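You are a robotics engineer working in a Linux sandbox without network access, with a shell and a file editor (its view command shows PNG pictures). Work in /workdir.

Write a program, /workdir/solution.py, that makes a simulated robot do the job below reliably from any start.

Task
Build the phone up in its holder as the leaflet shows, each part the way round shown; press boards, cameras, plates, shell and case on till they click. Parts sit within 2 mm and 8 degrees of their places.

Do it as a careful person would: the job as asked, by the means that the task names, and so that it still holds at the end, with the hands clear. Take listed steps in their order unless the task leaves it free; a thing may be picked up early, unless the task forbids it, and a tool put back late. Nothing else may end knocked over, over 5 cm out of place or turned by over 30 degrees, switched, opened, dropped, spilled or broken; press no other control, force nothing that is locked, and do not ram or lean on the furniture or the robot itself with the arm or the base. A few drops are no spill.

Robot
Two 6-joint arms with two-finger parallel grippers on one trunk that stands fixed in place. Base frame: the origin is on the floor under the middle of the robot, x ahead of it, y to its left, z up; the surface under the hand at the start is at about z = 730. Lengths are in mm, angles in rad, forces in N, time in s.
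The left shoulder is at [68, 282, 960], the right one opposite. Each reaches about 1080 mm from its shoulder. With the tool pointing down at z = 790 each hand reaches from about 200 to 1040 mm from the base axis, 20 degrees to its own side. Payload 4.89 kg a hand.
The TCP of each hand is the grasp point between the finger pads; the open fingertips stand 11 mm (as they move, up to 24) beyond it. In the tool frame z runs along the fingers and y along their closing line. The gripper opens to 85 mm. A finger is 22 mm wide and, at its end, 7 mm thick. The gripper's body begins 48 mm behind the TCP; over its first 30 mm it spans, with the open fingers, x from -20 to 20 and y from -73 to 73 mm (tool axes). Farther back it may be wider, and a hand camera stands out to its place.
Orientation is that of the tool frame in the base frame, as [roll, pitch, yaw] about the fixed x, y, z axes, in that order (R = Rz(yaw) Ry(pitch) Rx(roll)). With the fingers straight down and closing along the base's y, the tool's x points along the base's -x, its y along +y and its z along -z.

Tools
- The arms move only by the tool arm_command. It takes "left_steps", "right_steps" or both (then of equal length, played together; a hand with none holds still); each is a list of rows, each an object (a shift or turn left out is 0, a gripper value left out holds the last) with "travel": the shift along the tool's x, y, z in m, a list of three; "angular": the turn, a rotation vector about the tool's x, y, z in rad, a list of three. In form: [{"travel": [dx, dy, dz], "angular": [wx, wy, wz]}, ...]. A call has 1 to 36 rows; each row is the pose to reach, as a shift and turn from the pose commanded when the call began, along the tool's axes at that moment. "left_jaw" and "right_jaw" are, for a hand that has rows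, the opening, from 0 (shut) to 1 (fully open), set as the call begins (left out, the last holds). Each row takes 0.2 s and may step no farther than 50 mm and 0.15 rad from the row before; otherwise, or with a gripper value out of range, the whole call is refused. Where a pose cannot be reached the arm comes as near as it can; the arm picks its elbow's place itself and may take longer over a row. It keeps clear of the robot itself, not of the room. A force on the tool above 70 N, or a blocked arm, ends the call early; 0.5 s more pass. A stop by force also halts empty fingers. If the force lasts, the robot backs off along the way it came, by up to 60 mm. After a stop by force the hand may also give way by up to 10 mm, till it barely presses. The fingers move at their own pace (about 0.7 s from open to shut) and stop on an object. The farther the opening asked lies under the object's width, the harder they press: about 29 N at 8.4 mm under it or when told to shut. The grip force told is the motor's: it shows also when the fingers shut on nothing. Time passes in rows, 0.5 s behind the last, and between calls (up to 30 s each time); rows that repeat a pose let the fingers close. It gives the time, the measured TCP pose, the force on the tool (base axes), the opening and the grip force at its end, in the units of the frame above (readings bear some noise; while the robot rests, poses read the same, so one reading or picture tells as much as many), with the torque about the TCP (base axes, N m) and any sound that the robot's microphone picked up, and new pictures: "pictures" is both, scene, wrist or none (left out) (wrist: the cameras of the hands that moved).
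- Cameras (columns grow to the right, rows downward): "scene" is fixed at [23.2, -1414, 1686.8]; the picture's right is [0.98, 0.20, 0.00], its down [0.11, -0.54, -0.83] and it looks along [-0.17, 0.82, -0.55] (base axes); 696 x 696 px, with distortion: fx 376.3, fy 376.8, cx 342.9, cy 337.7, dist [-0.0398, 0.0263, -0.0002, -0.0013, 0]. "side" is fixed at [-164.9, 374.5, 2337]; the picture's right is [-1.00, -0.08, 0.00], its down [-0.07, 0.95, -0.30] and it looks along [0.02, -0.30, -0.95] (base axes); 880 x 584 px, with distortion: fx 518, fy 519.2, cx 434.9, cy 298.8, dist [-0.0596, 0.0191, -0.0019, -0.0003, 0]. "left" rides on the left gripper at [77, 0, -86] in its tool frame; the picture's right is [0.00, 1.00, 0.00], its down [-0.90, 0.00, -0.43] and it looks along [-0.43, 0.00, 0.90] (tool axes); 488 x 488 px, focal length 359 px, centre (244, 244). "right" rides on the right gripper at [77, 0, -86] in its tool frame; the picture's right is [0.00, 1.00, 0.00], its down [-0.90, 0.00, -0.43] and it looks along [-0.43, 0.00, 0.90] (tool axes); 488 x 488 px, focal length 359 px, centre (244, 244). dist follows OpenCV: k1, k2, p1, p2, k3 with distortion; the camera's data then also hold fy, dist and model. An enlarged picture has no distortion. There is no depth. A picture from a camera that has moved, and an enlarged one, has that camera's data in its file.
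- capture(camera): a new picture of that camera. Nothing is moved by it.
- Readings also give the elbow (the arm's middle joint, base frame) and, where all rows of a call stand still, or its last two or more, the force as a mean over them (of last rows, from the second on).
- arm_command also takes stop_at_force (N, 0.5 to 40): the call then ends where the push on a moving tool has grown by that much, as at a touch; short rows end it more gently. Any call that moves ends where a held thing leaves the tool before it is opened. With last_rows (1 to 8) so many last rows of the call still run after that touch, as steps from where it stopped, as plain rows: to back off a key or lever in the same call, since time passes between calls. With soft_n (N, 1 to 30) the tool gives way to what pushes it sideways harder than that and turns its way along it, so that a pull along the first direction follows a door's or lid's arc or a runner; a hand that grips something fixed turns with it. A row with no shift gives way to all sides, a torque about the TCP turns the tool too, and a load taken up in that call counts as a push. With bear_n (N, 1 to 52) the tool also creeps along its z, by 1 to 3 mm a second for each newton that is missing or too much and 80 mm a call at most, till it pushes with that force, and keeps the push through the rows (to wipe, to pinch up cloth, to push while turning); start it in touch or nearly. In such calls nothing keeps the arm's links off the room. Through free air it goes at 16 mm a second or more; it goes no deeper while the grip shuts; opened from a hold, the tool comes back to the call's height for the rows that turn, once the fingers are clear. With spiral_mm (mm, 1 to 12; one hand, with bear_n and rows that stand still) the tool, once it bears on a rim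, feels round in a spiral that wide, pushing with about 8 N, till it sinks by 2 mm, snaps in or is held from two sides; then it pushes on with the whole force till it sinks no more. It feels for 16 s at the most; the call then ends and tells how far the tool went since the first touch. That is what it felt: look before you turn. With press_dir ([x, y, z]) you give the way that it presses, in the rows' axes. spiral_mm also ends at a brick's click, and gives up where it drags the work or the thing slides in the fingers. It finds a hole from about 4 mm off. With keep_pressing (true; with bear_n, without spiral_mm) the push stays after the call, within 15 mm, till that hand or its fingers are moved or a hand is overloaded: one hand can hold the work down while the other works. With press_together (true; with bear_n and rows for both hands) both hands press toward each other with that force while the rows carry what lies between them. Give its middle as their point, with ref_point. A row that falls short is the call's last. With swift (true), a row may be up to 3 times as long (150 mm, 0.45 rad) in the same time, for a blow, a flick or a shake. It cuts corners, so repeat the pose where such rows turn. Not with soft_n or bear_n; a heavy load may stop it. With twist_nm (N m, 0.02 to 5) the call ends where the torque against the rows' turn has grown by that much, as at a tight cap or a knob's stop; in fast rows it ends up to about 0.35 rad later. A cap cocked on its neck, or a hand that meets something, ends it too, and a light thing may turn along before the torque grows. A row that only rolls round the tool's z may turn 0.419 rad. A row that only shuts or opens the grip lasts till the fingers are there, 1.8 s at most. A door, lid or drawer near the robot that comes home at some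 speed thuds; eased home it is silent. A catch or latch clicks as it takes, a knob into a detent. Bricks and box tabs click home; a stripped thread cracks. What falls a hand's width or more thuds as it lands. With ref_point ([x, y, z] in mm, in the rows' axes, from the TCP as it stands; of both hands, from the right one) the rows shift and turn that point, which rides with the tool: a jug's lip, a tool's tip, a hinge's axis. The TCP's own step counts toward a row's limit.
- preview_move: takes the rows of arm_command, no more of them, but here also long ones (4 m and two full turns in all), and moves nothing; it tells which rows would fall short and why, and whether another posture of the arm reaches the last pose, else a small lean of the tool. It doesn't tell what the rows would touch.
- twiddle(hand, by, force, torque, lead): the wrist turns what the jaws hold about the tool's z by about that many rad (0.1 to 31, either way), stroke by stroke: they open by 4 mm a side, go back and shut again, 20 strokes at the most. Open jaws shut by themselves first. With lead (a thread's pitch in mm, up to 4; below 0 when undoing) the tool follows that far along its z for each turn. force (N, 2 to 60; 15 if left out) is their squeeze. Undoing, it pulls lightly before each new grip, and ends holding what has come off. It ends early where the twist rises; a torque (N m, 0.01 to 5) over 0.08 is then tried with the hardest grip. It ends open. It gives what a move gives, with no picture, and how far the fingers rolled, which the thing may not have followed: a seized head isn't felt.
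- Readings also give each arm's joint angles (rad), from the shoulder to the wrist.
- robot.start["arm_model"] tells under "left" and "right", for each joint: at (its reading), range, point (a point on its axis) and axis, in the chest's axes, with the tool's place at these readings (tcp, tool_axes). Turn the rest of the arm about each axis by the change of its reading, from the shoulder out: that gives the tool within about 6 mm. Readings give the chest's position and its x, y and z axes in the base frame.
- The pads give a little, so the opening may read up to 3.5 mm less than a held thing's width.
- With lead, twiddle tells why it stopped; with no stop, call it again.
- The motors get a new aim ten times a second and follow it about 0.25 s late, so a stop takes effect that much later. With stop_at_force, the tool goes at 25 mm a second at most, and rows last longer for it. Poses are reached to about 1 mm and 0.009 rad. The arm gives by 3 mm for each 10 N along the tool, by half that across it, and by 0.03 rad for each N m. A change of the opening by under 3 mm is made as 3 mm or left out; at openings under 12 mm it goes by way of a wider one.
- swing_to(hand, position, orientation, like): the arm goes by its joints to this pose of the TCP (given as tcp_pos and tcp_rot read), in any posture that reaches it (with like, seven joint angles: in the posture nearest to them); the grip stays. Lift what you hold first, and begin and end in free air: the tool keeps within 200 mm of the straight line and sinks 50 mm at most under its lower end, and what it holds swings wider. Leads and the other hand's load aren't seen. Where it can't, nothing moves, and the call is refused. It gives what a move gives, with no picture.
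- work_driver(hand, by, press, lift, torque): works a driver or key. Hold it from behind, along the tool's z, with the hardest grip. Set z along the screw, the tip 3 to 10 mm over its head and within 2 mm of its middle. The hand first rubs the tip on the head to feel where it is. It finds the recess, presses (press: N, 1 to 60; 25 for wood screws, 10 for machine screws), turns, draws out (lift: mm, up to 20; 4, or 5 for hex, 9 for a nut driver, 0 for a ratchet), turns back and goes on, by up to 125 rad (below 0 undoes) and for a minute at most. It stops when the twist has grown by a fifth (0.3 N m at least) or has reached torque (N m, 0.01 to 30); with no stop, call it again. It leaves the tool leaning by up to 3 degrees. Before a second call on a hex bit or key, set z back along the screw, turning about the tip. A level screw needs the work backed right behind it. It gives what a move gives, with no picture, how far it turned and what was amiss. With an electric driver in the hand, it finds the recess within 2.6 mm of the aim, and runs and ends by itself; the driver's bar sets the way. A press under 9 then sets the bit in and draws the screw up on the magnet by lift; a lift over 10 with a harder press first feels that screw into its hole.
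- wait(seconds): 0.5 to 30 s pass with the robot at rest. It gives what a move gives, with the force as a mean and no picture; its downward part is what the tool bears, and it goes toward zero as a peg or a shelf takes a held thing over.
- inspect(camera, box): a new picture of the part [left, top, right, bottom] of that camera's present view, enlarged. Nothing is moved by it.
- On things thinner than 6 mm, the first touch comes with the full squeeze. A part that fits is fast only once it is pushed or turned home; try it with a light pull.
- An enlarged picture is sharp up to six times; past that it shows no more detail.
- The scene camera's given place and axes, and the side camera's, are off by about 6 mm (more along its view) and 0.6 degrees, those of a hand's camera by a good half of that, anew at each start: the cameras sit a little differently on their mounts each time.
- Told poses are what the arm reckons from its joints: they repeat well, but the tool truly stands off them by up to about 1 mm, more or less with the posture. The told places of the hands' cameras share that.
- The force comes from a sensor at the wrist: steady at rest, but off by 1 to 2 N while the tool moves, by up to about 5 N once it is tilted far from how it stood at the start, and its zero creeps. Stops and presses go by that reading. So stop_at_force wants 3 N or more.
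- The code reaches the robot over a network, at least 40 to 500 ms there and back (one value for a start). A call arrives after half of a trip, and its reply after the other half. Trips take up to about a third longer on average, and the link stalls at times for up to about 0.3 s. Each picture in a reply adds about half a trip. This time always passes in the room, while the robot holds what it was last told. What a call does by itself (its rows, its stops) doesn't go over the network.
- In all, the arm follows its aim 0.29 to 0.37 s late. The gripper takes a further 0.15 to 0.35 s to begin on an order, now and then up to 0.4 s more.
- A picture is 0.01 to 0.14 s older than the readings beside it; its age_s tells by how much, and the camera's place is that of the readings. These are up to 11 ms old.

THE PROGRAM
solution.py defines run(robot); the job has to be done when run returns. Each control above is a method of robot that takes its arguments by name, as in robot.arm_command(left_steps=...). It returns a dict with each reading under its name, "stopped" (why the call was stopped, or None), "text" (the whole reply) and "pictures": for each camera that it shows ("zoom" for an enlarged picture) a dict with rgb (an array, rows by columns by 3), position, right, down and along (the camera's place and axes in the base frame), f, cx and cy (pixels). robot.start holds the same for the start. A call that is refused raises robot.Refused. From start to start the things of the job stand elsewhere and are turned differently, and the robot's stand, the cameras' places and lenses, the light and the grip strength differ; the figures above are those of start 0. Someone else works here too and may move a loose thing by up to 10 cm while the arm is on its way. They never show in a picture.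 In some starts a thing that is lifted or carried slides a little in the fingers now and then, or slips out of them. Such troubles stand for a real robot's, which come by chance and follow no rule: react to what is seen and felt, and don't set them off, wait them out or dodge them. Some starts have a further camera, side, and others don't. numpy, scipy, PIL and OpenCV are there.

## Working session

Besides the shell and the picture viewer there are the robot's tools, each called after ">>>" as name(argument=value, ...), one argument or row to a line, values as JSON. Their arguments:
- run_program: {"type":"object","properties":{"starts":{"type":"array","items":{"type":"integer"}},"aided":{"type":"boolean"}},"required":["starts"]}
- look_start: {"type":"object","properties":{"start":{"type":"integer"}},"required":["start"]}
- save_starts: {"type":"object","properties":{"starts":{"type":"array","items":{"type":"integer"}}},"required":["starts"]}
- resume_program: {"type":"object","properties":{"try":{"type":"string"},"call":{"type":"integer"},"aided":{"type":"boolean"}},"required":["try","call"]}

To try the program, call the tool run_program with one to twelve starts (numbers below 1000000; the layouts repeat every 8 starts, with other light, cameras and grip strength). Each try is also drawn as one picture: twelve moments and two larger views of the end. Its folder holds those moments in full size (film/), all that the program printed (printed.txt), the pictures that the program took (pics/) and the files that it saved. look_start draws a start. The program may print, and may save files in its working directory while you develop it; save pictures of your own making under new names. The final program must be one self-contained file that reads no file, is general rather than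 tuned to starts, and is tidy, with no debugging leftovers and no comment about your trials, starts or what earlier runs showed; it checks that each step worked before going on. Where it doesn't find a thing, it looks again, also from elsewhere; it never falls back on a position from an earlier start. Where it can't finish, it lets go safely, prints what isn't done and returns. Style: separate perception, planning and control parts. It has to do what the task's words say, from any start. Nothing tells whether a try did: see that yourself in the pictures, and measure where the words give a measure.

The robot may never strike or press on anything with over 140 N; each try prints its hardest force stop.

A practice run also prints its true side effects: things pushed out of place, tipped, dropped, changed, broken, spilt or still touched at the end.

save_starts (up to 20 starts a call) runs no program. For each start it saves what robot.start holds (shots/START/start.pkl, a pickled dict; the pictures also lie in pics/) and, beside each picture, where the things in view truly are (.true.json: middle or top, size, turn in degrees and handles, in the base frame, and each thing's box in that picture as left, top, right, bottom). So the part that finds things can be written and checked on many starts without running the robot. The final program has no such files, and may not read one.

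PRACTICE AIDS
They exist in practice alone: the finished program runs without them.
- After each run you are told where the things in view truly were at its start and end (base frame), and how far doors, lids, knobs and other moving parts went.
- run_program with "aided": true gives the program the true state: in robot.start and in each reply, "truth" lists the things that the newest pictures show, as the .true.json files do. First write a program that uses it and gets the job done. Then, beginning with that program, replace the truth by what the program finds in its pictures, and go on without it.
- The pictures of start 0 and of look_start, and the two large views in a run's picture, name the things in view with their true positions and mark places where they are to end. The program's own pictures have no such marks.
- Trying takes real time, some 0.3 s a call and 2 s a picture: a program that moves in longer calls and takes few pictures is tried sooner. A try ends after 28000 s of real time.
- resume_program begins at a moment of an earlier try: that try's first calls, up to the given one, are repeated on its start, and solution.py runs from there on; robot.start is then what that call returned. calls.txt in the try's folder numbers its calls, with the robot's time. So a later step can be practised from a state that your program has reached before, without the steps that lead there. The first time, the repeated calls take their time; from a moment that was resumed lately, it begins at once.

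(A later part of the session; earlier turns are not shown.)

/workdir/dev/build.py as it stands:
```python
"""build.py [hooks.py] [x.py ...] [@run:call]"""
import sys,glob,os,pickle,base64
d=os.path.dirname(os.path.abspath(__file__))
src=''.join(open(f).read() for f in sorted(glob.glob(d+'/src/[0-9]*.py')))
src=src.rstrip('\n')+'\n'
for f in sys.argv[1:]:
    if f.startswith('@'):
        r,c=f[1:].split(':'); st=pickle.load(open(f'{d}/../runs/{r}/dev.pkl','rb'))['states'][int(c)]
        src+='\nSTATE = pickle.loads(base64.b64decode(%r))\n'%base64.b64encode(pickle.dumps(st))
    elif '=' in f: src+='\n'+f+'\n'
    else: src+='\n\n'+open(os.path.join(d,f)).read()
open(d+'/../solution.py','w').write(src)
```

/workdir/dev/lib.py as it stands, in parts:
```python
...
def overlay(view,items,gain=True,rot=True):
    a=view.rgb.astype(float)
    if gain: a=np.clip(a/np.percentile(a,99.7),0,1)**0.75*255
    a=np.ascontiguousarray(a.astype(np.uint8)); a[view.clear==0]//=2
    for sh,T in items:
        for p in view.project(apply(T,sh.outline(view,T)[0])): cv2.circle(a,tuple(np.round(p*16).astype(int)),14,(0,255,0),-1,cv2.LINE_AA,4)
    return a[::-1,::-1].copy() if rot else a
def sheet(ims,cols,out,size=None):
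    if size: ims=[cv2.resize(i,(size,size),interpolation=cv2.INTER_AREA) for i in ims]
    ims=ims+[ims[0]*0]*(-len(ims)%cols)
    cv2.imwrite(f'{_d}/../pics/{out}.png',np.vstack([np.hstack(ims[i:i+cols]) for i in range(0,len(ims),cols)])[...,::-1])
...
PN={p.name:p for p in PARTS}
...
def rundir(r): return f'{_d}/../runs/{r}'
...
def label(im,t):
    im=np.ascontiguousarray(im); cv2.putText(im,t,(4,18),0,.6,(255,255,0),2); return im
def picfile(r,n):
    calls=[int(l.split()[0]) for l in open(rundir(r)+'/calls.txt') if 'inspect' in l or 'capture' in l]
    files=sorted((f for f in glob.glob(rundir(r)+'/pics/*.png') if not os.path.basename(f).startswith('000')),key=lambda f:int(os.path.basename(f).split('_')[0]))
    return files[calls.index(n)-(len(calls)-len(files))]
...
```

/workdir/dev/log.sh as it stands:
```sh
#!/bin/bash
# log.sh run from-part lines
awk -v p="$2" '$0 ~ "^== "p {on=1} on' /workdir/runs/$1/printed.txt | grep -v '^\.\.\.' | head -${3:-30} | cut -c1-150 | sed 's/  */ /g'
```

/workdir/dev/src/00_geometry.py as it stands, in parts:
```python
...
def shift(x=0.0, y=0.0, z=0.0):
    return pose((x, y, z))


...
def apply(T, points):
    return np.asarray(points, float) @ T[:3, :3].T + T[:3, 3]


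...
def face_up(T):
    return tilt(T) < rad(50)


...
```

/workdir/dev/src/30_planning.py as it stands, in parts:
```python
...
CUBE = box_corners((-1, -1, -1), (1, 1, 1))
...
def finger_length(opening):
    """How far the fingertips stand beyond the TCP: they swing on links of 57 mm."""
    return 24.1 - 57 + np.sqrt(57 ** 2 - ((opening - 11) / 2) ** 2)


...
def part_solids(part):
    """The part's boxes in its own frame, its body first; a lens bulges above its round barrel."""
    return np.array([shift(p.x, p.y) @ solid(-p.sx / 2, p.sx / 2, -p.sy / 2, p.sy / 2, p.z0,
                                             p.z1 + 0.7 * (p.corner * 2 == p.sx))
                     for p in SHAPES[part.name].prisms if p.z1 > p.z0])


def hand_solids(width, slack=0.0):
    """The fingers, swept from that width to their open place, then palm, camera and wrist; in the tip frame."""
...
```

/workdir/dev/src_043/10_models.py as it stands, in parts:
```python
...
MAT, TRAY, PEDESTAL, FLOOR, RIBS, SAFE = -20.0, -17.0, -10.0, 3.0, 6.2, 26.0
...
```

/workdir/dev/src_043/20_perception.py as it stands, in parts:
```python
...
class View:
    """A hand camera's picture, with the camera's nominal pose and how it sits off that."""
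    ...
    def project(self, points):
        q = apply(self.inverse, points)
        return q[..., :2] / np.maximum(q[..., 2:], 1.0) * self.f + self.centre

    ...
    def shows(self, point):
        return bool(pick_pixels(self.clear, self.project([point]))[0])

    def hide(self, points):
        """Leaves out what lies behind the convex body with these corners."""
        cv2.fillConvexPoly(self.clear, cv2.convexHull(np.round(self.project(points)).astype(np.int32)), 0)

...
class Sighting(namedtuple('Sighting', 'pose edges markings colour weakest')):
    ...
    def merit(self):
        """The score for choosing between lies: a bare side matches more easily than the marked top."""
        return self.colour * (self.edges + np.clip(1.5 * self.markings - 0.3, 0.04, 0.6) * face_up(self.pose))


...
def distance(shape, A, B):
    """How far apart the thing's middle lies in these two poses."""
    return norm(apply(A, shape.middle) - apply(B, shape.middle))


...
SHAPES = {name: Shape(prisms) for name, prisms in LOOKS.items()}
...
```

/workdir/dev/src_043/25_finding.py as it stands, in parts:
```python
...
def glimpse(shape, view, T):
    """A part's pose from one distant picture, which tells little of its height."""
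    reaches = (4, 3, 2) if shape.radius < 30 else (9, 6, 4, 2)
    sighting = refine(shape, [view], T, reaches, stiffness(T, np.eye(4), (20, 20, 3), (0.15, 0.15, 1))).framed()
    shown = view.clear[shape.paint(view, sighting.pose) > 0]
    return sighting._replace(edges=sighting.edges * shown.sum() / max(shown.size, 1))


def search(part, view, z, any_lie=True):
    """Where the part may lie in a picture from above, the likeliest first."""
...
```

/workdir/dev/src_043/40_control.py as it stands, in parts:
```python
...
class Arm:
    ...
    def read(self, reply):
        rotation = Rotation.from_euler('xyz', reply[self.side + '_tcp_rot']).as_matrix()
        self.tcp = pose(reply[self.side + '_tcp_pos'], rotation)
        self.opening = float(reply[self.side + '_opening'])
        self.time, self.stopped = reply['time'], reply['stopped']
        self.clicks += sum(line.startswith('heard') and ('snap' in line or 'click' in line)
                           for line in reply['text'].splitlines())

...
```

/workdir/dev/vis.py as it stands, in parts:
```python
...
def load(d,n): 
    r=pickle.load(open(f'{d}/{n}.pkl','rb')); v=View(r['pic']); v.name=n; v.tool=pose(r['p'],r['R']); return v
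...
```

>>> run_program(
  starts=[8,9,10,11,12,13],
  aided=true,
)

```text
start 8: the program ran to its end; ended at 803 s after 445 calls; force stops 0; side effects: none; picture: runs/044_start8/film.png
truly, at the start (base frame, mm): earpiece middle [583.0, 247.0, 736.0], turned -97.0 degrees; loudspeaker middle [481.0, 217.0, 736.0], turned -92.0 degrees; lithium battery middle [630.0, -165.0, 743.0], turned -90.0 degrees; sim carrier middle [630.0, -250.0, 741.0], turned -90.0 degrees; main board middle [530.0, 195.0, 741.0], turned -90.0 degrees; board shield middle [602.0, 197.0, 739.0], turned -95.0 degrees; large camera middle [440.0, 195.0, 744.0], turned -90.0 degrees; small camera middle [530.0, 140.0, 743.0], turned -90.0 degrees; charging board middle [606.0, 156.0, 739.0], turned -92.0 degrees; antenna plate middle [530.0, 255.0, 741.0], turned -90.0 degrees; rear shell middle [440.0, -200.0, 743.0], turned -90.0 degrees; bumper case middle [536.0, -212.0, 745.0], turned -96.0 degrees; precision driver middle [662.0, 351.0, 795.0], turned -90.0 degrees; precision driver middle [626.0, 351.0, 795.0], turned -90.0 degrees; precision driver middle [662.0, 387.0, 795.0], turned -90.0 degrees; precision driver middle [626.0, 387.0, 795.0], turned -90.0 degrees
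truly, at the end (base frame, mm): vibration motor middle [599.0, 29.0, 756.0], turned 89.0 degrees; earpiece middle [583.0, 247.0, 736.0], turned -97.0 degrees; loudspeaker middle [481.0, 217.0, 736.0], turned -92.0 degrees; lithium battery middle [630.0, -165.0, 743.0], turned -90.0 degrees; sim carrier middle [630.0, -250.0, 741.0], turned -90.0 degrees; main board middle [573.0, 39.0, 757.0], turned -90.0 degrees; board shield middle [602.0, 197.0, 739.0], turned -95.0 degrees; large camera middle [599.0, 54.0, 757.0], turned -2.0 degrees; small camera middle [599.0, 40.0, 756.0], turned 178.0 degrees; charging board middle [606.0, 156.0, 739.0], turned -92.0 degrees; antenna plate middle [530.0, 255.0, 741.0], turned -90.0 degrees; rear shell middle [440.0, -200.0, 743.0], turned -90.0 degrees; bumper case middle [536.0, -212.0, 745.0], turned -96.0 degrees; precision driver middle [626.0, 387.0, 795.0], turned -90.0 degrees; precision driver middle [626.0, 423.0, 795.0], turned -90.0 degrees; precision driver middle [626.0, 351.0, 795.0], turned -90.0 degrees
                                                                                                                                                                                                                                                                                                                                                                                                                                                                                                                                                                                                                                                                                                                                                                                                                                                                                                                                                                                                                                                                                                                                                                                                                                                                                                                                                                     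                                                                                                                                                                                                                                                                                                                                                                                                                                                                                                                                                                                                                                                                                                                                                                                                                                                                                                                                                                                                                                                                                                                                                                                                                             .

start 9: the program ran to its end; ended at 818 s after 385 calls; force stops 0; side effects: none; picture: runs/044_start9/film.png
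truly, at the start (base frame, mm): vibration motor middle [440.0, 140.0, 743.0], turned -90.0 degrees; earpiece middle [579.0, 247.0, 736.0], turned -91.0 degrees; loudspeaker middle [476.0, 223.0, 736.0], turned -93.0 degrees; lithium battery middle [633.0, -168.0, 743.0], turned -86.0 degrees; sim carrier middle [618.0, -241.0, 738.0], turned -76.0 degrees; main board middle [530.0, 210.0, 740.0], turned -89.0 degrees; board shield middle [594.0, 203.0, 738.0], turned -105.0 degrees; large camera middle [440.0, 195.0, 744.0], turned -90.0 degrees; small camera middle [530.0, 140.0, 743.0], turned -90.0 degrees; charging board middle [621.0, 156.0, 739.0], turned -90.0 degrees; antenna plate middle [530.0, 255.0, 741.0], turned -90.0 degrees; rear shell middle [440.0, -200.0, 743.0], turned -90.0 degrees; bumper case middle [535.0, -200.0, 745.0], turned -90.0 degrees; precision driver middle [626.0, 351.0, 795.0], turned -90.0 degrees; precision driver middle [626.0, 387.0, 795.0], turned -90.0 degrees; precision driver middle [662.0, 351.0, 795.0], turned -90.0 degrees
truly, at the end (base frame, mm): vibration motor middle [599.0, 29.0, 756.0], turned 90.0 degrees; earpiece middle [579.0, 247.0, 736.0], turned -91.0 degrees; loudspeaker middle [476.0, 223.0, 736.0], turned -93.0 degrees; lithium battery middle [633.0, -168.0, 743.0], turned -86.0 degrees; sim carrier middle [618.0, -241.0, 738.0], turned -76.0 degrees; main board middle [573.0, 39.0, 757.0], turned -90.0 degrees; board shield middle [594.0, 203.0, 738.0], turned -105.0 degrees; large camera middle [599.0, 54.0, 757.0], turned 179.0 degrees; small camera middle [599.0, 40.0, 756.0], turned 90.0 degrees; charging board middle [621.0, 156.0, 739.0], turned -90.0 degrees; antenna plate middle [530.0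, 255.0, 741.0], turned -90.0 degrees; rear shell middle [440.0, -200.0, 743.0], turned -90.0 degrees; bumper case middle [535.0, -200.0, 745.0], turned -90.0 degrees; precision driver middle [626.0, 387.0, 795.0], turned -90.0 degrees; precision driver middle [626.0, 423.0, 795.0], turned -90.0 degrees; precision driver middle [626.0, 351.0, 795.0], turned -90.0 degrees
                                                                                                                                                                                                                                                                                                                                                                                                                                                                                                                                                                                                                                                                                                                                                                                                                                                                                                                                                                                                                                                                                                                                                                                                                                                                                                                                                                                                                                                                                                                                                                                                                                                                                                                                                                                                                                                                                                                                                                                                                                                                                                          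                                                                                                                                                                                                                                                                                                                                                                                                                                                                                        .

start 10: the program ran to its end; ended at 1472 s after 801 calls; force stops 0; side effects: none; picture: runs/044_start10/film.png
truly, at the start (base frame, mm): vibration motor middle [440.0, 140.0, 743.0], turned -90.0 degrees; earpiece middle [585.0, 151.0, 736.0], turned -110.0 degrees; loudspeaker middle [480.0, 189.0, 736.0], turned -81.0 degrees; lithium battery middle [630.0, -165.0, 743.0], turned -90.0 degrees; sim carrier middle [634.0, -238.0, 737.0], turned -104.0 degrees; main board middle [549.0, 197.0, 740.0], turned -84.0 degrees; board shield middle [620.0, 195.0, 741.0], turned -90.0 degrees; large camera middle [440.0, 195.0, 744.0], turned -90.0 degrees; small camera middle [530.0, 140.0, 743.0], turned -90.0 degrees; charging board middle [620.0, 140.0, 742.0], turned -90.0 degrees; antenna plate middle [549.0, 255.0, 741.0], turned -90.0 degrees; rear shell middle [440.0, -200.0, 743.0], turned -90.0 degrees; bumper case middle [535.0, -200.0, 745.0], turned -90.0 degrees; precision driver middle [626.0, 351.0, 795.0], turned -90.0 degrees; precision driver middle [662.0, 351.0, 795.0], turned -90.0 degrees; precision driver middle [626.0, 387.0, 795.0], turned -90.0 degrees
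truly, at the end (base frame, mm): vibration motor middle [458.0, 152.0, 740.0], turned -51.0 degrees; earpiece middle [585.0, 151.0, 736.0], turned -110.0 degrees; loudspeaker middle [480.0, 189.0, 736.0], turned -81.0 degrees; lithium battery middle [630.0, -165.0, 743.0], turned -90.0 degrees; sim carrier middle [634.0, -238.0, 737.0], turned -104.0 degrees; main board middle [573.0, 39.0, 757.0], turned -90.0 degrees; board shield middle [620.0, 195.0, 741.0], turned -90.0 degrees; large camera middle [422.0, 206.0, 740.0], turned -96.0 degrees; small camera middle [497.0, 127.0, 738.0], turned 147.0 degrees; charging board middle [620.0, 140.0, 742.0], turned -90.0 degrees; antenna plate middle [549.0, 255.0, 741.0], turned -90.0 degrees; rear shell middle [440.0, -200.0, 743.0], turned -90.0 degrees; bumper case middle [535.0, -200.0, 745.0], turned -90.0 degrees; phone chassis middle [580.0, 0.0, 755.0], turned -90.0 degrees; phone leaflet middle [809.0, 56.0, 863.0], turned -87.0 degrees; precision driver middle [626.0, 351.0, 795.0], turned -90.0 degrees
                                                                                                                                                                                                                                                                                                                                                                                                                                                                                                                                                                                                                                                                                                                                                                                                                                                                                                                                                                                                                                                                                                                                                                                                                                                                                                                                                                       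                                                                                                                                                                                                                                                                                                                                                                                                                                                                                                                                                                                                                                                                                                                                                                                                                                                                                                                                                                                                                                                                                                                                                                                                                           .

start 11: the program ran to its end; ended at 1672 s after 801 calls; force stops 0; side effects: none; picture: runs/044_start11/film.png
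truly, at the start (base frame, mm): earpiece middle [620.0, 255.0, 743.0], turned -90.0 degrees; loudspeaker middle [434.0, 238.0, 736.0], turned -90.0 degrees; lithium battery middle [630.0, -165.0, 743.0], turned -90.0 degrees; sim carrier middle [632.0, -238.0, 737.0], turned -99.0 degrees; main board middle [530.0, 195.0, 741.0], turned -90.0 degrees; board shield middle [619.0, 206.0, 740.0], turned -86.0 degrees; large camera middle [440.0, 195.0, 744.0], turned -90.0 degrees; small camera middle [530.0, 140.0, 743.0], turned -90.0 degrees; charging board middle [579.0, 166.0, 735.0], turned -93.0 degrees; antenna plate middle [565.0, 255.0, 738.0], turned -90.0 degrees; rear shell middle [440.0, -200.0, 743.0], turned -90.0 degrees; bumper case middle [535.0, -200.0, 745.0], turned -90.0 degrees; precision driver middle [662.0, 351.0, 795.0], turned -90.0 degrees; precision driver middle [626.0, 351.0, 795.0], turned -90.0 degrees; precision driver middle [662.0, 387.0, 795.0], turned -90.0 degrees; precision driver middle [626.0, 387.0, 795.0], turned -90.0 degrees
truly, at the end (base frame, mm): earpiece middle [620.0, 255.0, 743.0], turned -90.0 degrees; loudspeaker middle [434.0, 238.0, 736.0], turned -90.0 degrees; lithium battery middle [630.0, -165.0, 743.0], turned -90.0 degrees; sim carrier middle [632.0, -238.0, 737.0], turned -99.0 degrees; main board middle [573.0, 39.0, 757.0], turned -90.0 degrees; board shield middle [619.0, 206.0, 740.0], turned -86.0 degrees; small camera middle [488.0, 126.0, 738.0], turned 164.0 degrees; charging board middle [579.0, 166.0, 735.0], turned -93.0 degrees; antenna plate middle [565.0, 255.0, 738.0], turned -90.0 degrees; rear shell middle [440.0, -200.0, 743.0], turned -90.0 degrees; bumper case middle [535.0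, -200.0, 745.0], turned -90.0 degrees; precision driver middle [626.0, 351.0, 795.0], turned -90.0 degrees; precision driver middle [662.0, 351.0, 795.0], turned -90.0 degrees; spare bit middle [548.0, 367.0, 748.0], turned -90.0 degrees; precision driver middle [626.0, 387.0, 795.0], turned -90.0 degrees; precision driver middle [662.0, 387.0, 795.0], turned -90.0 degrees
                                                                                                                                                                                                                                                                                                                                                                                                                                                                                                                                                                                                                                                                                                                                                                                                                                                                                                                                                                                                                                                                                                                                                                                                                                                                                                                                                                                                                                                                                                                                                                                                                                                                                                                                                                                                                                                                                                                                                                                                                                                                                                       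                                                                                                                                                                                                                                                                                                                                                                                                                                                                                           .

start 12: the program ran to its end; ended at 1748 s after 801 calls; force stops 0; side effects: none; picture: runs/044_start12/film.png
truly, at the start (base frame, mm): earpiece middle [595.0, 258.0, 736.0], turned -86.0 degrees; loudspeaker middle [461.0, 239.0, 736.0], turned -93.0 degrees; lithium battery middle [630.0, -165.0, 743.0], turned -90.0 degrees; sim carrier middle [620.0, -251.0, 740.0], turned -85.0 degrees; main board middle [530.0, 195.0, 741.0], turned -90.0 degrees; board shield middle [616.0, 217.0, 738.0], turned -79.0 degrees; small camera middle [617.0, 141.0, 743.0], turned -95.0 degrees; charging board middle [581.0, 160.0, 735.0], turned -64.0 degrees; antenna plate middle [531.0, 239.0, 738.0], turned -100.0 degrees; rear shell middle [440.0, -200.0, 743.0], turned -90.0 degrees; bumper case middle [535.0, -200.0, 745.0], turned -90.0 degrees; precision driver middle [662.0, 351.0, 795.0], turned -90.0 degrees; precision driver middle [626.0, 351.0, 795.0], turned -90.0 degrees; precision driver middle [662.0, 387.0, 795.0], turned -90.0 degrees; precision driver middle [626.0, 387.0, 795.0], turned -90.0 degrees; precision driver middle [662.0, 423.0, 795.0], turned -90.0 degrees
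truly, at the end (base frame, mm): earpiece middle [595.0, 258.0, 736.0], turned -86.0 degrees; loudspeaker middle [461.0, 239.0, 736.0], turned -93.0 degrees; lithium battery middle [630.0, -165.0, 743.0], turned -90.0 degrees; sim carrier middle [620.0, -251.0, 740.0], turned -85.0 degrees; main board middle [573.0, 39.0, 757.0], turned -89.0 degrees; board shield middle [616.0, 217.0, 738.0], turned -79.0 degrees; small camera middle [488.0, 126.0, 738.0], turned -146.0 degrees; charging board middle [581.0, 160.0, 735.0], turned -64.0 degrees; antenna plate middle [531.0, 239.0, 738.0], turned -100.0 degrees; rear shell middle [440.0, -200.0, 743.0], turned -90.0 degrees; bumper case middle [535.0, -200.0, 745.0], turned -90.0 degrees; phone chassis middle [580.0, 0.0, 755.0], turned -90.0 degrees; phone leaflet middle [796.0, 11.0, 863.0], turned -94.0 degrees; precision driver middle [626.0, 351.0, 795.0], turned -90.0 degrees; precision driver middle [662.0, 351.0, 795.0], turned -90.0 degrees; spare bit middle [548.0, 343.0, 748.0], turned -90.0 degrees
                                                                                                                                                                                                                                                                                                                                                                                                                                                                                                                                                                                                                                                                                                                                                                                                                                                                                                                                                                                                                                                                                                                                                                                                                                                                                                                                                                         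                                                                                                                                                                                                                                                                                                                                                                                                                                                                                                                                                                                                                                                                                                                                                                                                                                                                                                                                                                                                                                                                                                                                                                                                                         .

start 13: the program ran to its end; ended at 1336 s after 801 calls; force stops 0; side effects: none; picture: runs/044_start13/film.png
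truly, at the start (base frame, mm): earpiece middle [607.0, 250.0, 738.0], turned -61.0 degrees; loudspeaker middle [475.0, 192.0, 736.0], turned -97.0 degrees; lithium battery middle [630.0, -165.0, 743.0], turned -90.0 degrees; sim carrier middle [630.0, -250.0, 741.0], turned -90.0 degrees; main board middle [530.0, 177.0, 739.0], turned -91.0 degrees; board shield middle [620.0, 179.0, 738.0], turned -94.0 degrees; large camera middle [440.0, 195.0, 744.0], turned -90.0 degrees; small camera middle [530.0, 140.0, 743.0], turned -90.0 degrees; charging board middle [620.0, 140.0, 742.0], turned -90.0 degrees; antenna plate middle [530.0, 255.0, 741.0], turned -90.0 degrees; rear shell middle [440.0, -200.0, 743.0], turned -90.0 degrees; bumper case middle [535.0, -200.0, 745.0], turned -90.0 degrees; precision driver middle [626.0, 351.0, 795.0], turned -90.0 degrees; precision driver middle [626.0, 387.0, 795.0], turned -90.0 degrees; precision driver middle [662.0, 351.0, 795.0], turned -90.0 degrees; precision driver middle [662.0, 387.0, 795.0], turned -90.0 degrees
truly, at the end (base frame, mm): vibration motor middle [599.0, 29.0, 756.0], turned 91.0 degrees; earpiece middle [607.0, 250.0, 738.0], turned -61.0 degrees; loudspeaker middle [475.0, 192.0, 736.0], turned -97.0 degrees; lithium battery middle [630.0, -165.0, 743.0], turned -90.0 degrees; sim carrier middle [630.0, -250.0, 741.0], turned -90.0 degrees; main board middle [573.0, 39.0, 757.0], turned -90.0 degrees; board shield middle [620.0, 179.0, 738.0], turned -94.0 degrees; large camera middle [599.0, 54.0, 757.0], turned 0.0 degrees; small camera middle [599.0, 40.0, 756.0], turned 0.0 degrees; charging board middle [620.0, 140.0, 742.0], turned -90.0 degrees; antenna plate middle [530.0, 255.0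, 741.0], turned -90.0 degrees; rear shell middle [440.0, -200.0, 743.0], turned -90.0 degrees; bumper case middle [535.0, -200.0, 745.0], turned -90.0 degrees; phone chassis middle [580.0, 0.0, 755.0], turned -90.0 degrees; phone leaflet middle [822.0, 61.0, 863.0], turned -89.0 degrees; precision driver middle [626.0, 351.0, 795.0], turned -90.0 degrees
                                                                                                                                                                                                                                                                                                                                                                                                                                                                                                                                                                                                                                                                                                                                                                                                                                                                                                                                                                                                                                                                                                                                                                                                                                                                                                                                                                                                                                                                                                                                                                                                                                                                                                                                                                                                                                                                                                                                                                                                                                                                                                                          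                                                                                                                                                                                                                                                                                                                                                                                                                                                                        .
```

```bash
cd /workdir && python3 dev/build.py && cmp solution.py dev/final_043.py && echo restored; for s in 8 9 10 11 12 13; do echo "$s: $(grep -h '^-- tumbled' runs/044_start$s/printed.txt | sed 's/-- tumbled //; s/{.*//; s/  */ /g' | tr '\n' ';') $(grep -h '^== [lsv]' runs/044_start$s/printed.txt | sed 's/== \(...\).*call \([0-9]*\).*/\1 \2/' | tr '\n' ' ')"; done; for s in 10 11 12; do echo "--- $s"; dev/log.sh 044_start$s large 44 | grep -v "in_hand\|follow\|T: tcp" | cut -c1-100 | head -26; done
```

```text
restored
8: large camera up [-1. -0. -0.] ;small camera up [-1. -0. -0.] ;vibration motor up [-0. -0. -1.] ; lar 179 sma 291 vib 352 
9: large camera up [-1. -0. -0.] ;small camera up [1. 0. 0.] ;vibration motor up [-1. -0. -0.] ; lar 180 sma 242 vib 322 
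10: large camera up [-1. -0. -0.] ;small camera up [-1. -0. -0.] ;vibration motor up [-1. -0. -0.] ; lar 207 
11: large camera up [-1. -0. -0.] ;small camera up [-1. -0. -0.] ;vibration motor up [-1. -0. -0.] ; lar 155 
12: large camera up [-1. -0. -0.] ;small camera up [-1. -0. -0.] ;vibration motor up [0. 1. 0.] ; lar 158 
13: large camera up [-1. -0. -0.] ;small camera up [-1. -0. -0.] ;vibration motor up [-0. -1. -0.] ; lar 240 sma 362 vib 553 
--- 10
== large camera (call 207, cpu 53)
 #214 measure 0.08/0.00/0.91 [ 37.1 254.1 -6.1] [162.2 78.1 -0. ]
 #220 measure 0.48/0.53/0.90 [ 38.6 252.8 -16.7] [-79.9 -8.3 -9.8]
 #226 measure 0.22/0.01/0.89 [-71.6 250.6 -1.1] [-101.2 -26.7 -87.9]
 #230 measure 0.35/0.07/0.87 [-64.3 268.2 -10.1] [ 73.6 -95.6 71.6]
 #236 measure 0.29/0.05/0.85 [-50.6 136.7 -4.3] [ 2. -125.1 -0.5]
 #240 measure 0.46/0.00/0.96 [ 78.4 121.9 -14.4] [180. 0.3 -0. ]
 #244 measure 0.46/0.00/0.87 [-44.6 199.6 -25.4] [-180. 0.4 -0. ]
 #248 measure 0.52/0.63/0.89 [-53. 210.7 -9.8] [ 90.9 22.3 -21.1]
 #255 measure 0.61/0.00/0.86 [-138. 255.6 -12.5] [-180. 0.3 0. ]
 #259 measure 0.11/0.08/0.88 [-64.1 254.7 -10. ] [-0. 0. 66.4]
 #265 measure 0.22/0.23/0.88 [-53.2 136.9 -1.4] [-72.7 67. 72.7]
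 plan -0.9 w 5.9 pinch 0 slack 2.5 at [-3. 2.3 3. ] pick 0/8 -> [-143. 195. -3.] 90/-20
Trying again: the fingers did not close on the large camera.
 #281 measure 0.38/0.00/0.83 [-61.9 198.1 -3.9] [77.3 77.5 63.9]
 #287 measure 0.38/0.00/0.82 [-56.2 197.8 -5.4] [127.2 127.4 -0. ]
 #295 measure 0.32/0.47/0.90 [ 38.6 251.9 -11.6] [-79.6 -9.8 -11.7]
 #301 measure 0.11/0.09/0.89 [-62.2 252.2 -12. ] [-0. 0. 28.1]
 #307 measure 0.52/0.00/0.88 [-142.7 253.9 -3.6] [180. -0. 0.]
 #317 measure 0.22/0.00/0.92 [ 39.5 259.5 -5.6] [180. 0. 0.]
 #323 measure 0.41/0.02/0.90 [-60.1 254.5 -3. ] [161.2 0.3 -80.1]
 #331 measure 0.16/0.00/0.86 [-51.7 136.7 -4.3] [-180. 1.9 -0. ]
 #337 measure 0.36/0.01/0.96 [ 82. 122.2 -12.4] [164.4 -0.2 -72.9]
 #343 measure 0.30/0.00/0.88 [-48.8 198.9 -17.7] [-180. 0.4 -0. ]
 #349 measure 0.30/0.00/0.84 [-48.3 198.7 -16.9] [180. -0.2 -0. ]
 plan 3.5 w 13.5 pinch 0 slack 2.5 at [ 0. -6.5 -2.6] pick -90/55 -> [-143. 195. -3.] -0/-35
--- 11
== large camera (call 155, cpu 42)
 #162 measure 0.22/0.23/0.75 [ 76.4 267.5 -17.5] [-12.6 25.3 65. ]
 #170 measure 0.48/0.00/0.94 [ 41.6 139.6 -6.1] [180. -0.3 0. ]
 #174 measure 0.18/0.00/0.93 [-46.2 255. -5.7] [146. 105.3 -0. ]
 #180 measure 0.43/0.56/0.90 [ 41.1 152.6 -10.7] [ 90.5 22.5 -22. ]
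 #184 measure 0.49/0.55/0.90 [-45.2 190.7 -22.2] [ 46.6 94.2 -97.2]
 #188 measure 0.51/0.50/0.92 [-44.3 190.9 -23.5] [ 79.6 49.7 -49.9]
 #195 measure 0.66/0.00/0.91 [-136.1 256.2 -11.9] [-180. 0.2 -0. ]
 #199 measure 0.25/0.00/0.91 [-60. 254.8 -5.4] [-90. 0.6 -0.6]
 #205 measure 0.32/0.29/0.63 [-20.8 57.7 7.3] [ 0. 0. 88.]
 #209 measure 0.68/0.86/0.57 [-18.8 68.7 12. ] [ 43.4 101.9 -98.6]
 #213 measure 0.42/0.00/0.72 [-25.5 61.3 7.5] [-127.3 -127.3 -0. ]
 #217 measure 0.41/0.20/0.63 seat [ 0.83 -13.96 -1.14] [-0. 0. -0.1]
 plan 9.3 w 13.5 pinch 0 slack 2.5 at [ 0. -6.5 -5.7] pick -90/55 -> [-141. 196. -3.] 0/-35
Trying again: the large camera no longer lies where it was.
 #237 measure 0.50/0.00/0.94 [ 39.7 139.6 -5.2] [180. -0.2 -0. ]
 #245 measure 0.50/0.00/0.94 [ 39.8 139.9 -5.8] [-180. -0.1 0. ]
 #251 measure 0.11/0.07/0.81 [ 43.4 188.5 -4.5] [-0. 0. 5.2]
 #259 measure 0.12/0.00/0.94 [-50.1 140.3 -0. ] [122.7 105.2 -3.7]
 #265 measure 0.51/0.00/0.95 [ 39.7 139.6 -5.4] [180. -0.1 -0. ]
 #269 measure 0.10/0.00/0.91 [ 78.5 123.3 -14.4] [-40.6 175.4 -0. ]
 #277 measure 0.35/0.02/0.89 [-41.2 254.8 -3.4] [-157. -6. 80.1]
 plan 8.3 w 13.5 pinch 0 slack 2.5 at [ 0. -4.7 -3.1] pick 90/-40 -> [-134. 196. -3.] 0/50
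Trying again: the large camera no longer lies where it was.
 #289 measure 0.48/0.00/0.94 [ 39.7 139.7 -5.1] [180. -0.1 -0. ]
 #297 measure 0.52/0.00/0.94 [ 39.7 139.9 -5.6] [180. -0.2 -0. ]
--- 12
== large camera (call 158, cpu 36)
 #165 measure 0.25/0.22/0.87 [ 39.7 140.3 -5.2] [-90. 1.2 -1.2]
 #171 measure 0.24/0.37/0.86 [ 40.3 152.9 -11.8] [90. 0.6 0.6]
 #175 measure 0.71/0.00/0.85 [ 41.7 139.6 -8.9] [-178.3 0.4 22.3]
 #179 measure 0.23/0.42/0.92 [ 21.2 195.2 4.5] [ 1.7 90. -1.7]
 #183 measure 0.28/0.00/0.92 [ 31.4 196. -0.6] [-138.8 114.6 0. ]
 #189 measure 0.56/0.00/0.92 [ 41.3 139.7 -8.1] [180. 0.9 -0. ]
 #193 measure 0.23/0.00/0.90 [ 47.5 198.7 -5.6] [178.8 21. 0. ]
 #199 measure 0.70/0.00/0.90 [ 41.6 139.6 -8.9] [178.4 -0.6 -21.9]
 #203 measure 0.57/0.00/0.85 [ 41.3 139.6 -7.7] [180. -0.2 0. ]
 #207 measure 0.41/0.49/0.93 [ 22. 192.9 3.9] [-2.2 91.5 -2.6]
 #211 measure 0.23/0.00/0.92 [ 25. 192.3 1.2] [ 4.3 97.9 36. ]
 #217 measure 0.88/0.00/0.61 seat [ 1.39 -14.34 4.06] [180. -0. 0.]
 no plan
 nudge None
Trying again: there is no way to get at the large camera.
 #221 measure 0.42/0.18/0.63 seat [ -1.19 -14.71 -2.04] [ 0. -0. -0.1]
 #227 measure 0.22/0.00/0.88 [-52.3 143. -3.3] [126.8 127.7 -0. ]
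 #231 measure 0.61/0.00/0.87 [ 41.2 139.5 -7.8] [180. 0. -0.]
 #235 measure 0.26/0.02/0.88 [-50.5 136.6 -3. ] [-163.5 -0.5 74.1]
 #241 measure 0.69/0.00/0.61 [18.1 37.7 9.4] [-141.8 1.8 5.5]
 #245 measure 0.69/0.00/0.80 [ 3.6 42.6 12.3] [165.9 1.2 -68.5]
 plan 2.2 w 13.5 pinch 0 slack 2.5 at [-8.6 0. 4.9] pick 1/33 -> [-139. 195. -3.] 0/-12
Trying again: the fingers did not close on the large camera.
 #266 measure 0.63/0.00/0.64 [ 1.8 42. 14.3] [175.6 1.4 -36.8]
 #274 measure 0.20/0.25/0.89 [-50.7 142.9 -14.3] [85.3 2.6 -4. ]
```

```bash
cd /workdir && sed -n 1,34p dev/lib.py; grep -h "^-- tumbled large" runs/044_start{8,9,10,11,12,13}/printed.txt | cut -c1-150; grep -h "survey misses" runs/044_start{8,9,10,11,12,13}/printed.txt | cut -c1-100; grep -n "^def " dev/lib.py | tail -n +4
```

```text
import glob, os, pickle, time, sys
_d=os.path.dirname(os.path.abspath(__file__))
for _f in sorted(glob.glob(_d+'/src/[0-9]*.py')): exec(compile(open(_f).read(),_f,'exec'))
np.set_printoptions(precision=2,suppress=True,linewidth=170)
def ld(s,n,m=np.eye(4),run='005'):
    pic=pickle.load(open(f'{_d}/../runs/{run}_start{s}/{n}.pkl','rb'))['pic']; return View(pic,told_pose(pic),m)
def overlay(view,items,gain=True,rot=True):
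    a=view.rgb.astype(float)
    if gain: a=np.clip(a/np.percentile(a,99.7),0,1)**0.75*255
    a=np.ascontiguousarray(a.astype(np.uint8)); a[view.clear==0]//=2
    for sh,T in items:
        for p in view.project(apply(T,sh.outline(view,T)[0])): cv2.circle(a,tuple(np.round(p*16).astype(int)),14,(0,255,0),-1,cv2.LINE_AA,4)
    return a[::-1,::-1].copy() if rot else a
def sheet(ims,cols,out,size=None):
    if size: ims=[cv2.resize(i,(size,size),interpolation=cv2.INTER_AREA) for i in ims]
    ims=ims+[ims[0]*0]*(-len(ims)%cols)
    cv2.imwrite(f'{_d}/../pics/{out}.png',np.vstack([np.hstack(ims[i:i+cols]) for i in range(0,len(ims),cols)])[...,::-1])
TN={'battery':'lithium battery','SIM carrier':'sim carrier'}
RIGHT=('battery','SIM carrier','rear shell','bumper case')
NAMES=[n for n in LOOKS if 'chassis' not in n and 'tray' not in n]
PN={p.name:p for p in PARTS}
def tviews(s,n,cal,ks=(0,1,2)): return [ld(s,TN.get(n,n).replace(' ','_')+str(k),cal[s,'r' if n in RIGHT else 'l'][0]) for k in ks]
def truth(s,n): return pickle.load(open(f'{_d}/../runs/005_start{s}/truth.pkl','rb'))[TN.get(n,n)]
import json
from PIL import Image
def rundir(r): return f'{_d}/../runs/{r}'
def recs(r): return pickle.load(open(rundir(r)+'/dev.pkl','rb'))['rec']
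def rview(r,e,k=0):
    f=picfile(r,e['calls'][k])
    j=json.load(open(f[:-4]+'.json')); j['rgb']=np.array(Image.open(f).convert('RGB')); v=View(j,e['poses'][k],np.eye(4))
    if e['clear']: v.clear=np.unpackbits(e['clear'][k])[:v.clear.size].reshape(v.clear.shape)
    return v
def label(im,t):
    im=np.ascontiguousarray(im); cv2.putText(im,t,(4,18),0,.6,(255,255,0),2); return im
-- tumbled large camera up [-1. -0. -0.] {'size': [14.0, 14.0, 7.0]}
-- tumbled large camera up [-1. -0. -0.] {'size': [14.0, 14.0, 7.0]}
-- tumbled large camera up [-1. -0. -0.] {'size': [14.0, 14.0, 7.0]}
-- tumbled large camera up [-1. -0. -0.] {'size': [14.0, 14.0, 7.0]}
-- tumbled large camera up [-1. -0. -0.] {'size': [14.0, 14.0, 7.0]}
-- tumbled large camera up [-1. -0. -0.] {'size': [14.0, 14.0, 7.0]}
 #127 survey misses ['small camera']
22:def tviews(s,n,cal,ks=(0,1,2)): return [ld(s,TN.get(n,n).replace(' ','_')+str(k),cal[s,'r' if n in RIGHT else 'l'][0]) for k in ks]
23:def truth(s,n): return pickle.load(open(f'{_d}/../runs/005_start{s}/truth.pkl','rb'))[TN.get(n,n)]
26:def rundir(r): return f'{_d}/../runs/{r}'
27:def recs(r): return pickle.load(open(rundir(r)+'/dev.pkl','rb'))['rec']
28:def rview(r,e,k=0):
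33:def label(im,t):
35:def picfile(r,n):
39:def rectify(v,F,a,b,s=20,grid=1):
```

```bash
cd /workdir/dev && cat > t_dark.py <<'EOF'
from lib import *
import re
def cases(starts=(8,9,10,11,12,13),name='large camera'):
    out=[]
    for s in starts:
        r=f'044_start{s}'; D=pickle.load(open(rundir(r)+'/dev.pkl','rb')); log=open(rundir(r)+'/printed.txt').read()
        c0=int(re.search(r'== main board \(call (\d+)',log).group(1))
        T=[e for e in D['rec'] if e['part']==name and e['kind']=='measure' and e['calls'][-1]<=c0][-1]['out']
        mid=apply(T,SHAPES[name].middle)
        end=min([e['calls'][0] for e in D['rec'] if e['part']==name and e['kind']=='gripped' and e['calls'][0]>c0 and distance(SHAPES[name],e['out'],T)<4]+[420])
        for c,(P,tcp) in D['looked'].items():
            if c0<c<end:
                f=picfile(r,c); j=json.load(open(f[:-4]+'.json'))
                if j['f']>700: continue
                j['rgb']=np.array(Image.open(f).convert('RGB')); v=View(j,P,np.eye(4))
                for finger in (tcp@shift(z=finger_length(85))@hand_solids(83))[:4]: v.hide(apply(finger,CUBE))
                if v.shows(mid): out.append((s,c,v,T,D['states'][c0]['left']))
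    return out
if __name__=='__main__':
    ims=[]; seen={}
    for s,c,v,T,st in cases():
        seen[s]=seen.get(s,0)+1
        if seen[s]>4: continue
        u,w=v.project(apply(T,SHAPES['large camera'].middle)).astype(int); a=np.pad(v.rgb,((40,40),(40,40),(0,0)))[w:w+80,u:u+80][::-1,::-1].astype(float)
        a=(np.clip(a/130,0,1)*255).astype(np.uint8)
        res=search(PN['large camera'],v,st['chassis'][2,3]+TRAY+4); k=[i for i,x in enumerate(res) if distance(SHAPES['large camera'],x.pose,T)<9]
        g=glimpse(SHAPES['large camera'],v,T)
        print(s,c,'rank',k,'true %.2f/%.2f/%.2f/%.2f m %.2f'%(*g[1:],g.merit()),'top',' '.join('%.2f'%x.merit() for x in res[:4]))
        ims.append(label(cv2.resize(a,(150,150),interpolation=cv2.INTER_CUBIC),f'{s} {c}'))
    sheet(ims,7,'a')
EOF
python3 t_dark.py
```

```text
8 148 rank [] true 0.80/0.73/0.83/0.79 m 0.67 top 0.94 0.89 0.75 0.71
8 182 rank [] true 0.80/0.71/0.84/0.78 m 0.67 top 0.99 0.95 0.83 0.79
9 183 rank [1, 3] true 0.86/0.80/0.92/0.81 m 0.78 top 1.00 0.94 0.84 0.79
10 154 rank [] true 0.71/0.52/0.87/0.75 m 0.62 top 0.84 0.71 0.68 0.63
10 210 rank [1, 4] true 0.67/0.53/0.87/0.73 m 0.58 top 0.97 0.89 0.82 0.73
12 127 rank [] true 0.78/0.65/0.88/0.83 m 0.69 top 0.95 0.70 0.68 0.63
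12 161 rank [] true 0.78/0.66/0.87/0.84 m 0.68 top 0.95 0.85 0.82 0.80
13 187 rank [] true 0.50/0.38/0.93/0.42 m 0.46 top 0.76 0.69 0.64 0.63
13 243 rank [] true 0.55/0.52/0.91/0.47 m 0.50 top 0.86 0.75 0.73 0.70
```

View /workdir/pics/a.png

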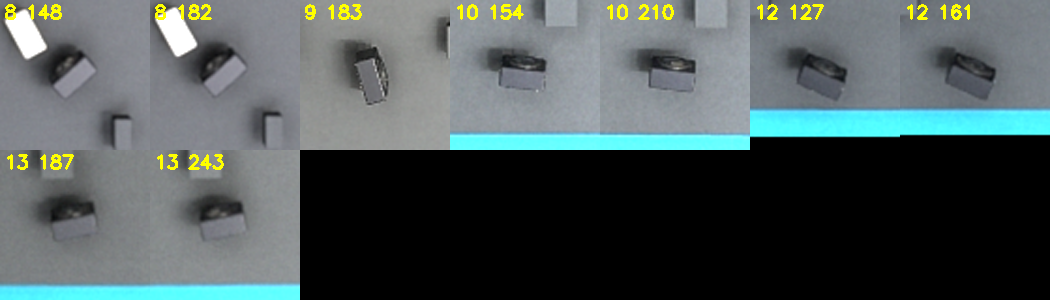

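```bash
cd /workdir/dev && sed -i "s/if j\['f'\]>700/if j['f']>800/; s/+\[420\])/+[800])/" t_dark.py && cat > t_dark2.py <<'EOF'
from t_dark import *
part=PN['large camera']; shape=SHAPES[part.name]; ims=[]; seen={}
for s,c,v,T,st in cases():
    if v.f<700: continue
    seen[s]=seen.get(s,0)+1
    if seen[s]>2: continue
    D=pickle.load(open(rundir(f'044_start{s}')+'/dev.pkl','rb'))['states']; st=D[min(k for k in D if 'main board' in D[k]['fitted'])]['left']
    for n,P in st['loose'].items():
        if n!=part.name:
            for S in P@part_solids(PN[n]): v.hide(apply(S,CUBE))
    res=search(part,v,st['chassis'][2,3]+TRAY+4); k=[i for i,x in enumerate(res) if distance(shape,x.pose,T)<9]; g=glimpse(shape,v,T)
    print(s,c,'rank',k,'true %.2f/%.2f/%.2f/%.2f m %.2f'%(*g[1:],g.merit()),'top',' '.join('%.2f%s'%(x.merit(),'u' if face_up(x.pose) else '') for x in res[:5]))
    im=overlay(v,[(shape,x.pose) for x in res[:4]],rot=False); cv2.circle(im,tuple(v.project(apply(T,shape.middle)).astype(int).tolist()),26,(255,0,0),1)
    ims.append(label(im[::-1,::-1],f'{s} {c}'))
sheet(ims[:8],4,'a',330)
EOF
python3 t_dark2.py
```

```text
8 222 rank [2] true 0.90/0.86/0.82/0.89 m 0.74 top 0.90u 0.74u 0.69 0.68 0.46
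9 127 rank [0, 3] true 0.88/0.88/0.90/0.83 m 0.79 top 0.97u 0.94u 0.90u 0.79 0.70
10 250 rank [1] true 0.68/0.61/0.82/0.65 m 0.56 top 0.88u 0.69u 0.60 0.59 0.55
10 289 rank [3] true 0.72/0.68/0.81/0.76 m 0.58 top 0.76u 0.73 0.67 0.63 0.61
11 124 rank [] true 0.79/0.67/0.96/0.82 m 0.75 top 0.90u 0.86 0.74 0.62 0.60u
11 158 rank [] true 0.74/0.62/0.94/0.74 m 0.69 top 0.94u 0.86 0.76 0.61u 0.60u
13 291 rank [3] true 0.72/0.89/0.91/0.65 m 0.65 top 0.91u 0.75u 0.71 0.58 0.56
```

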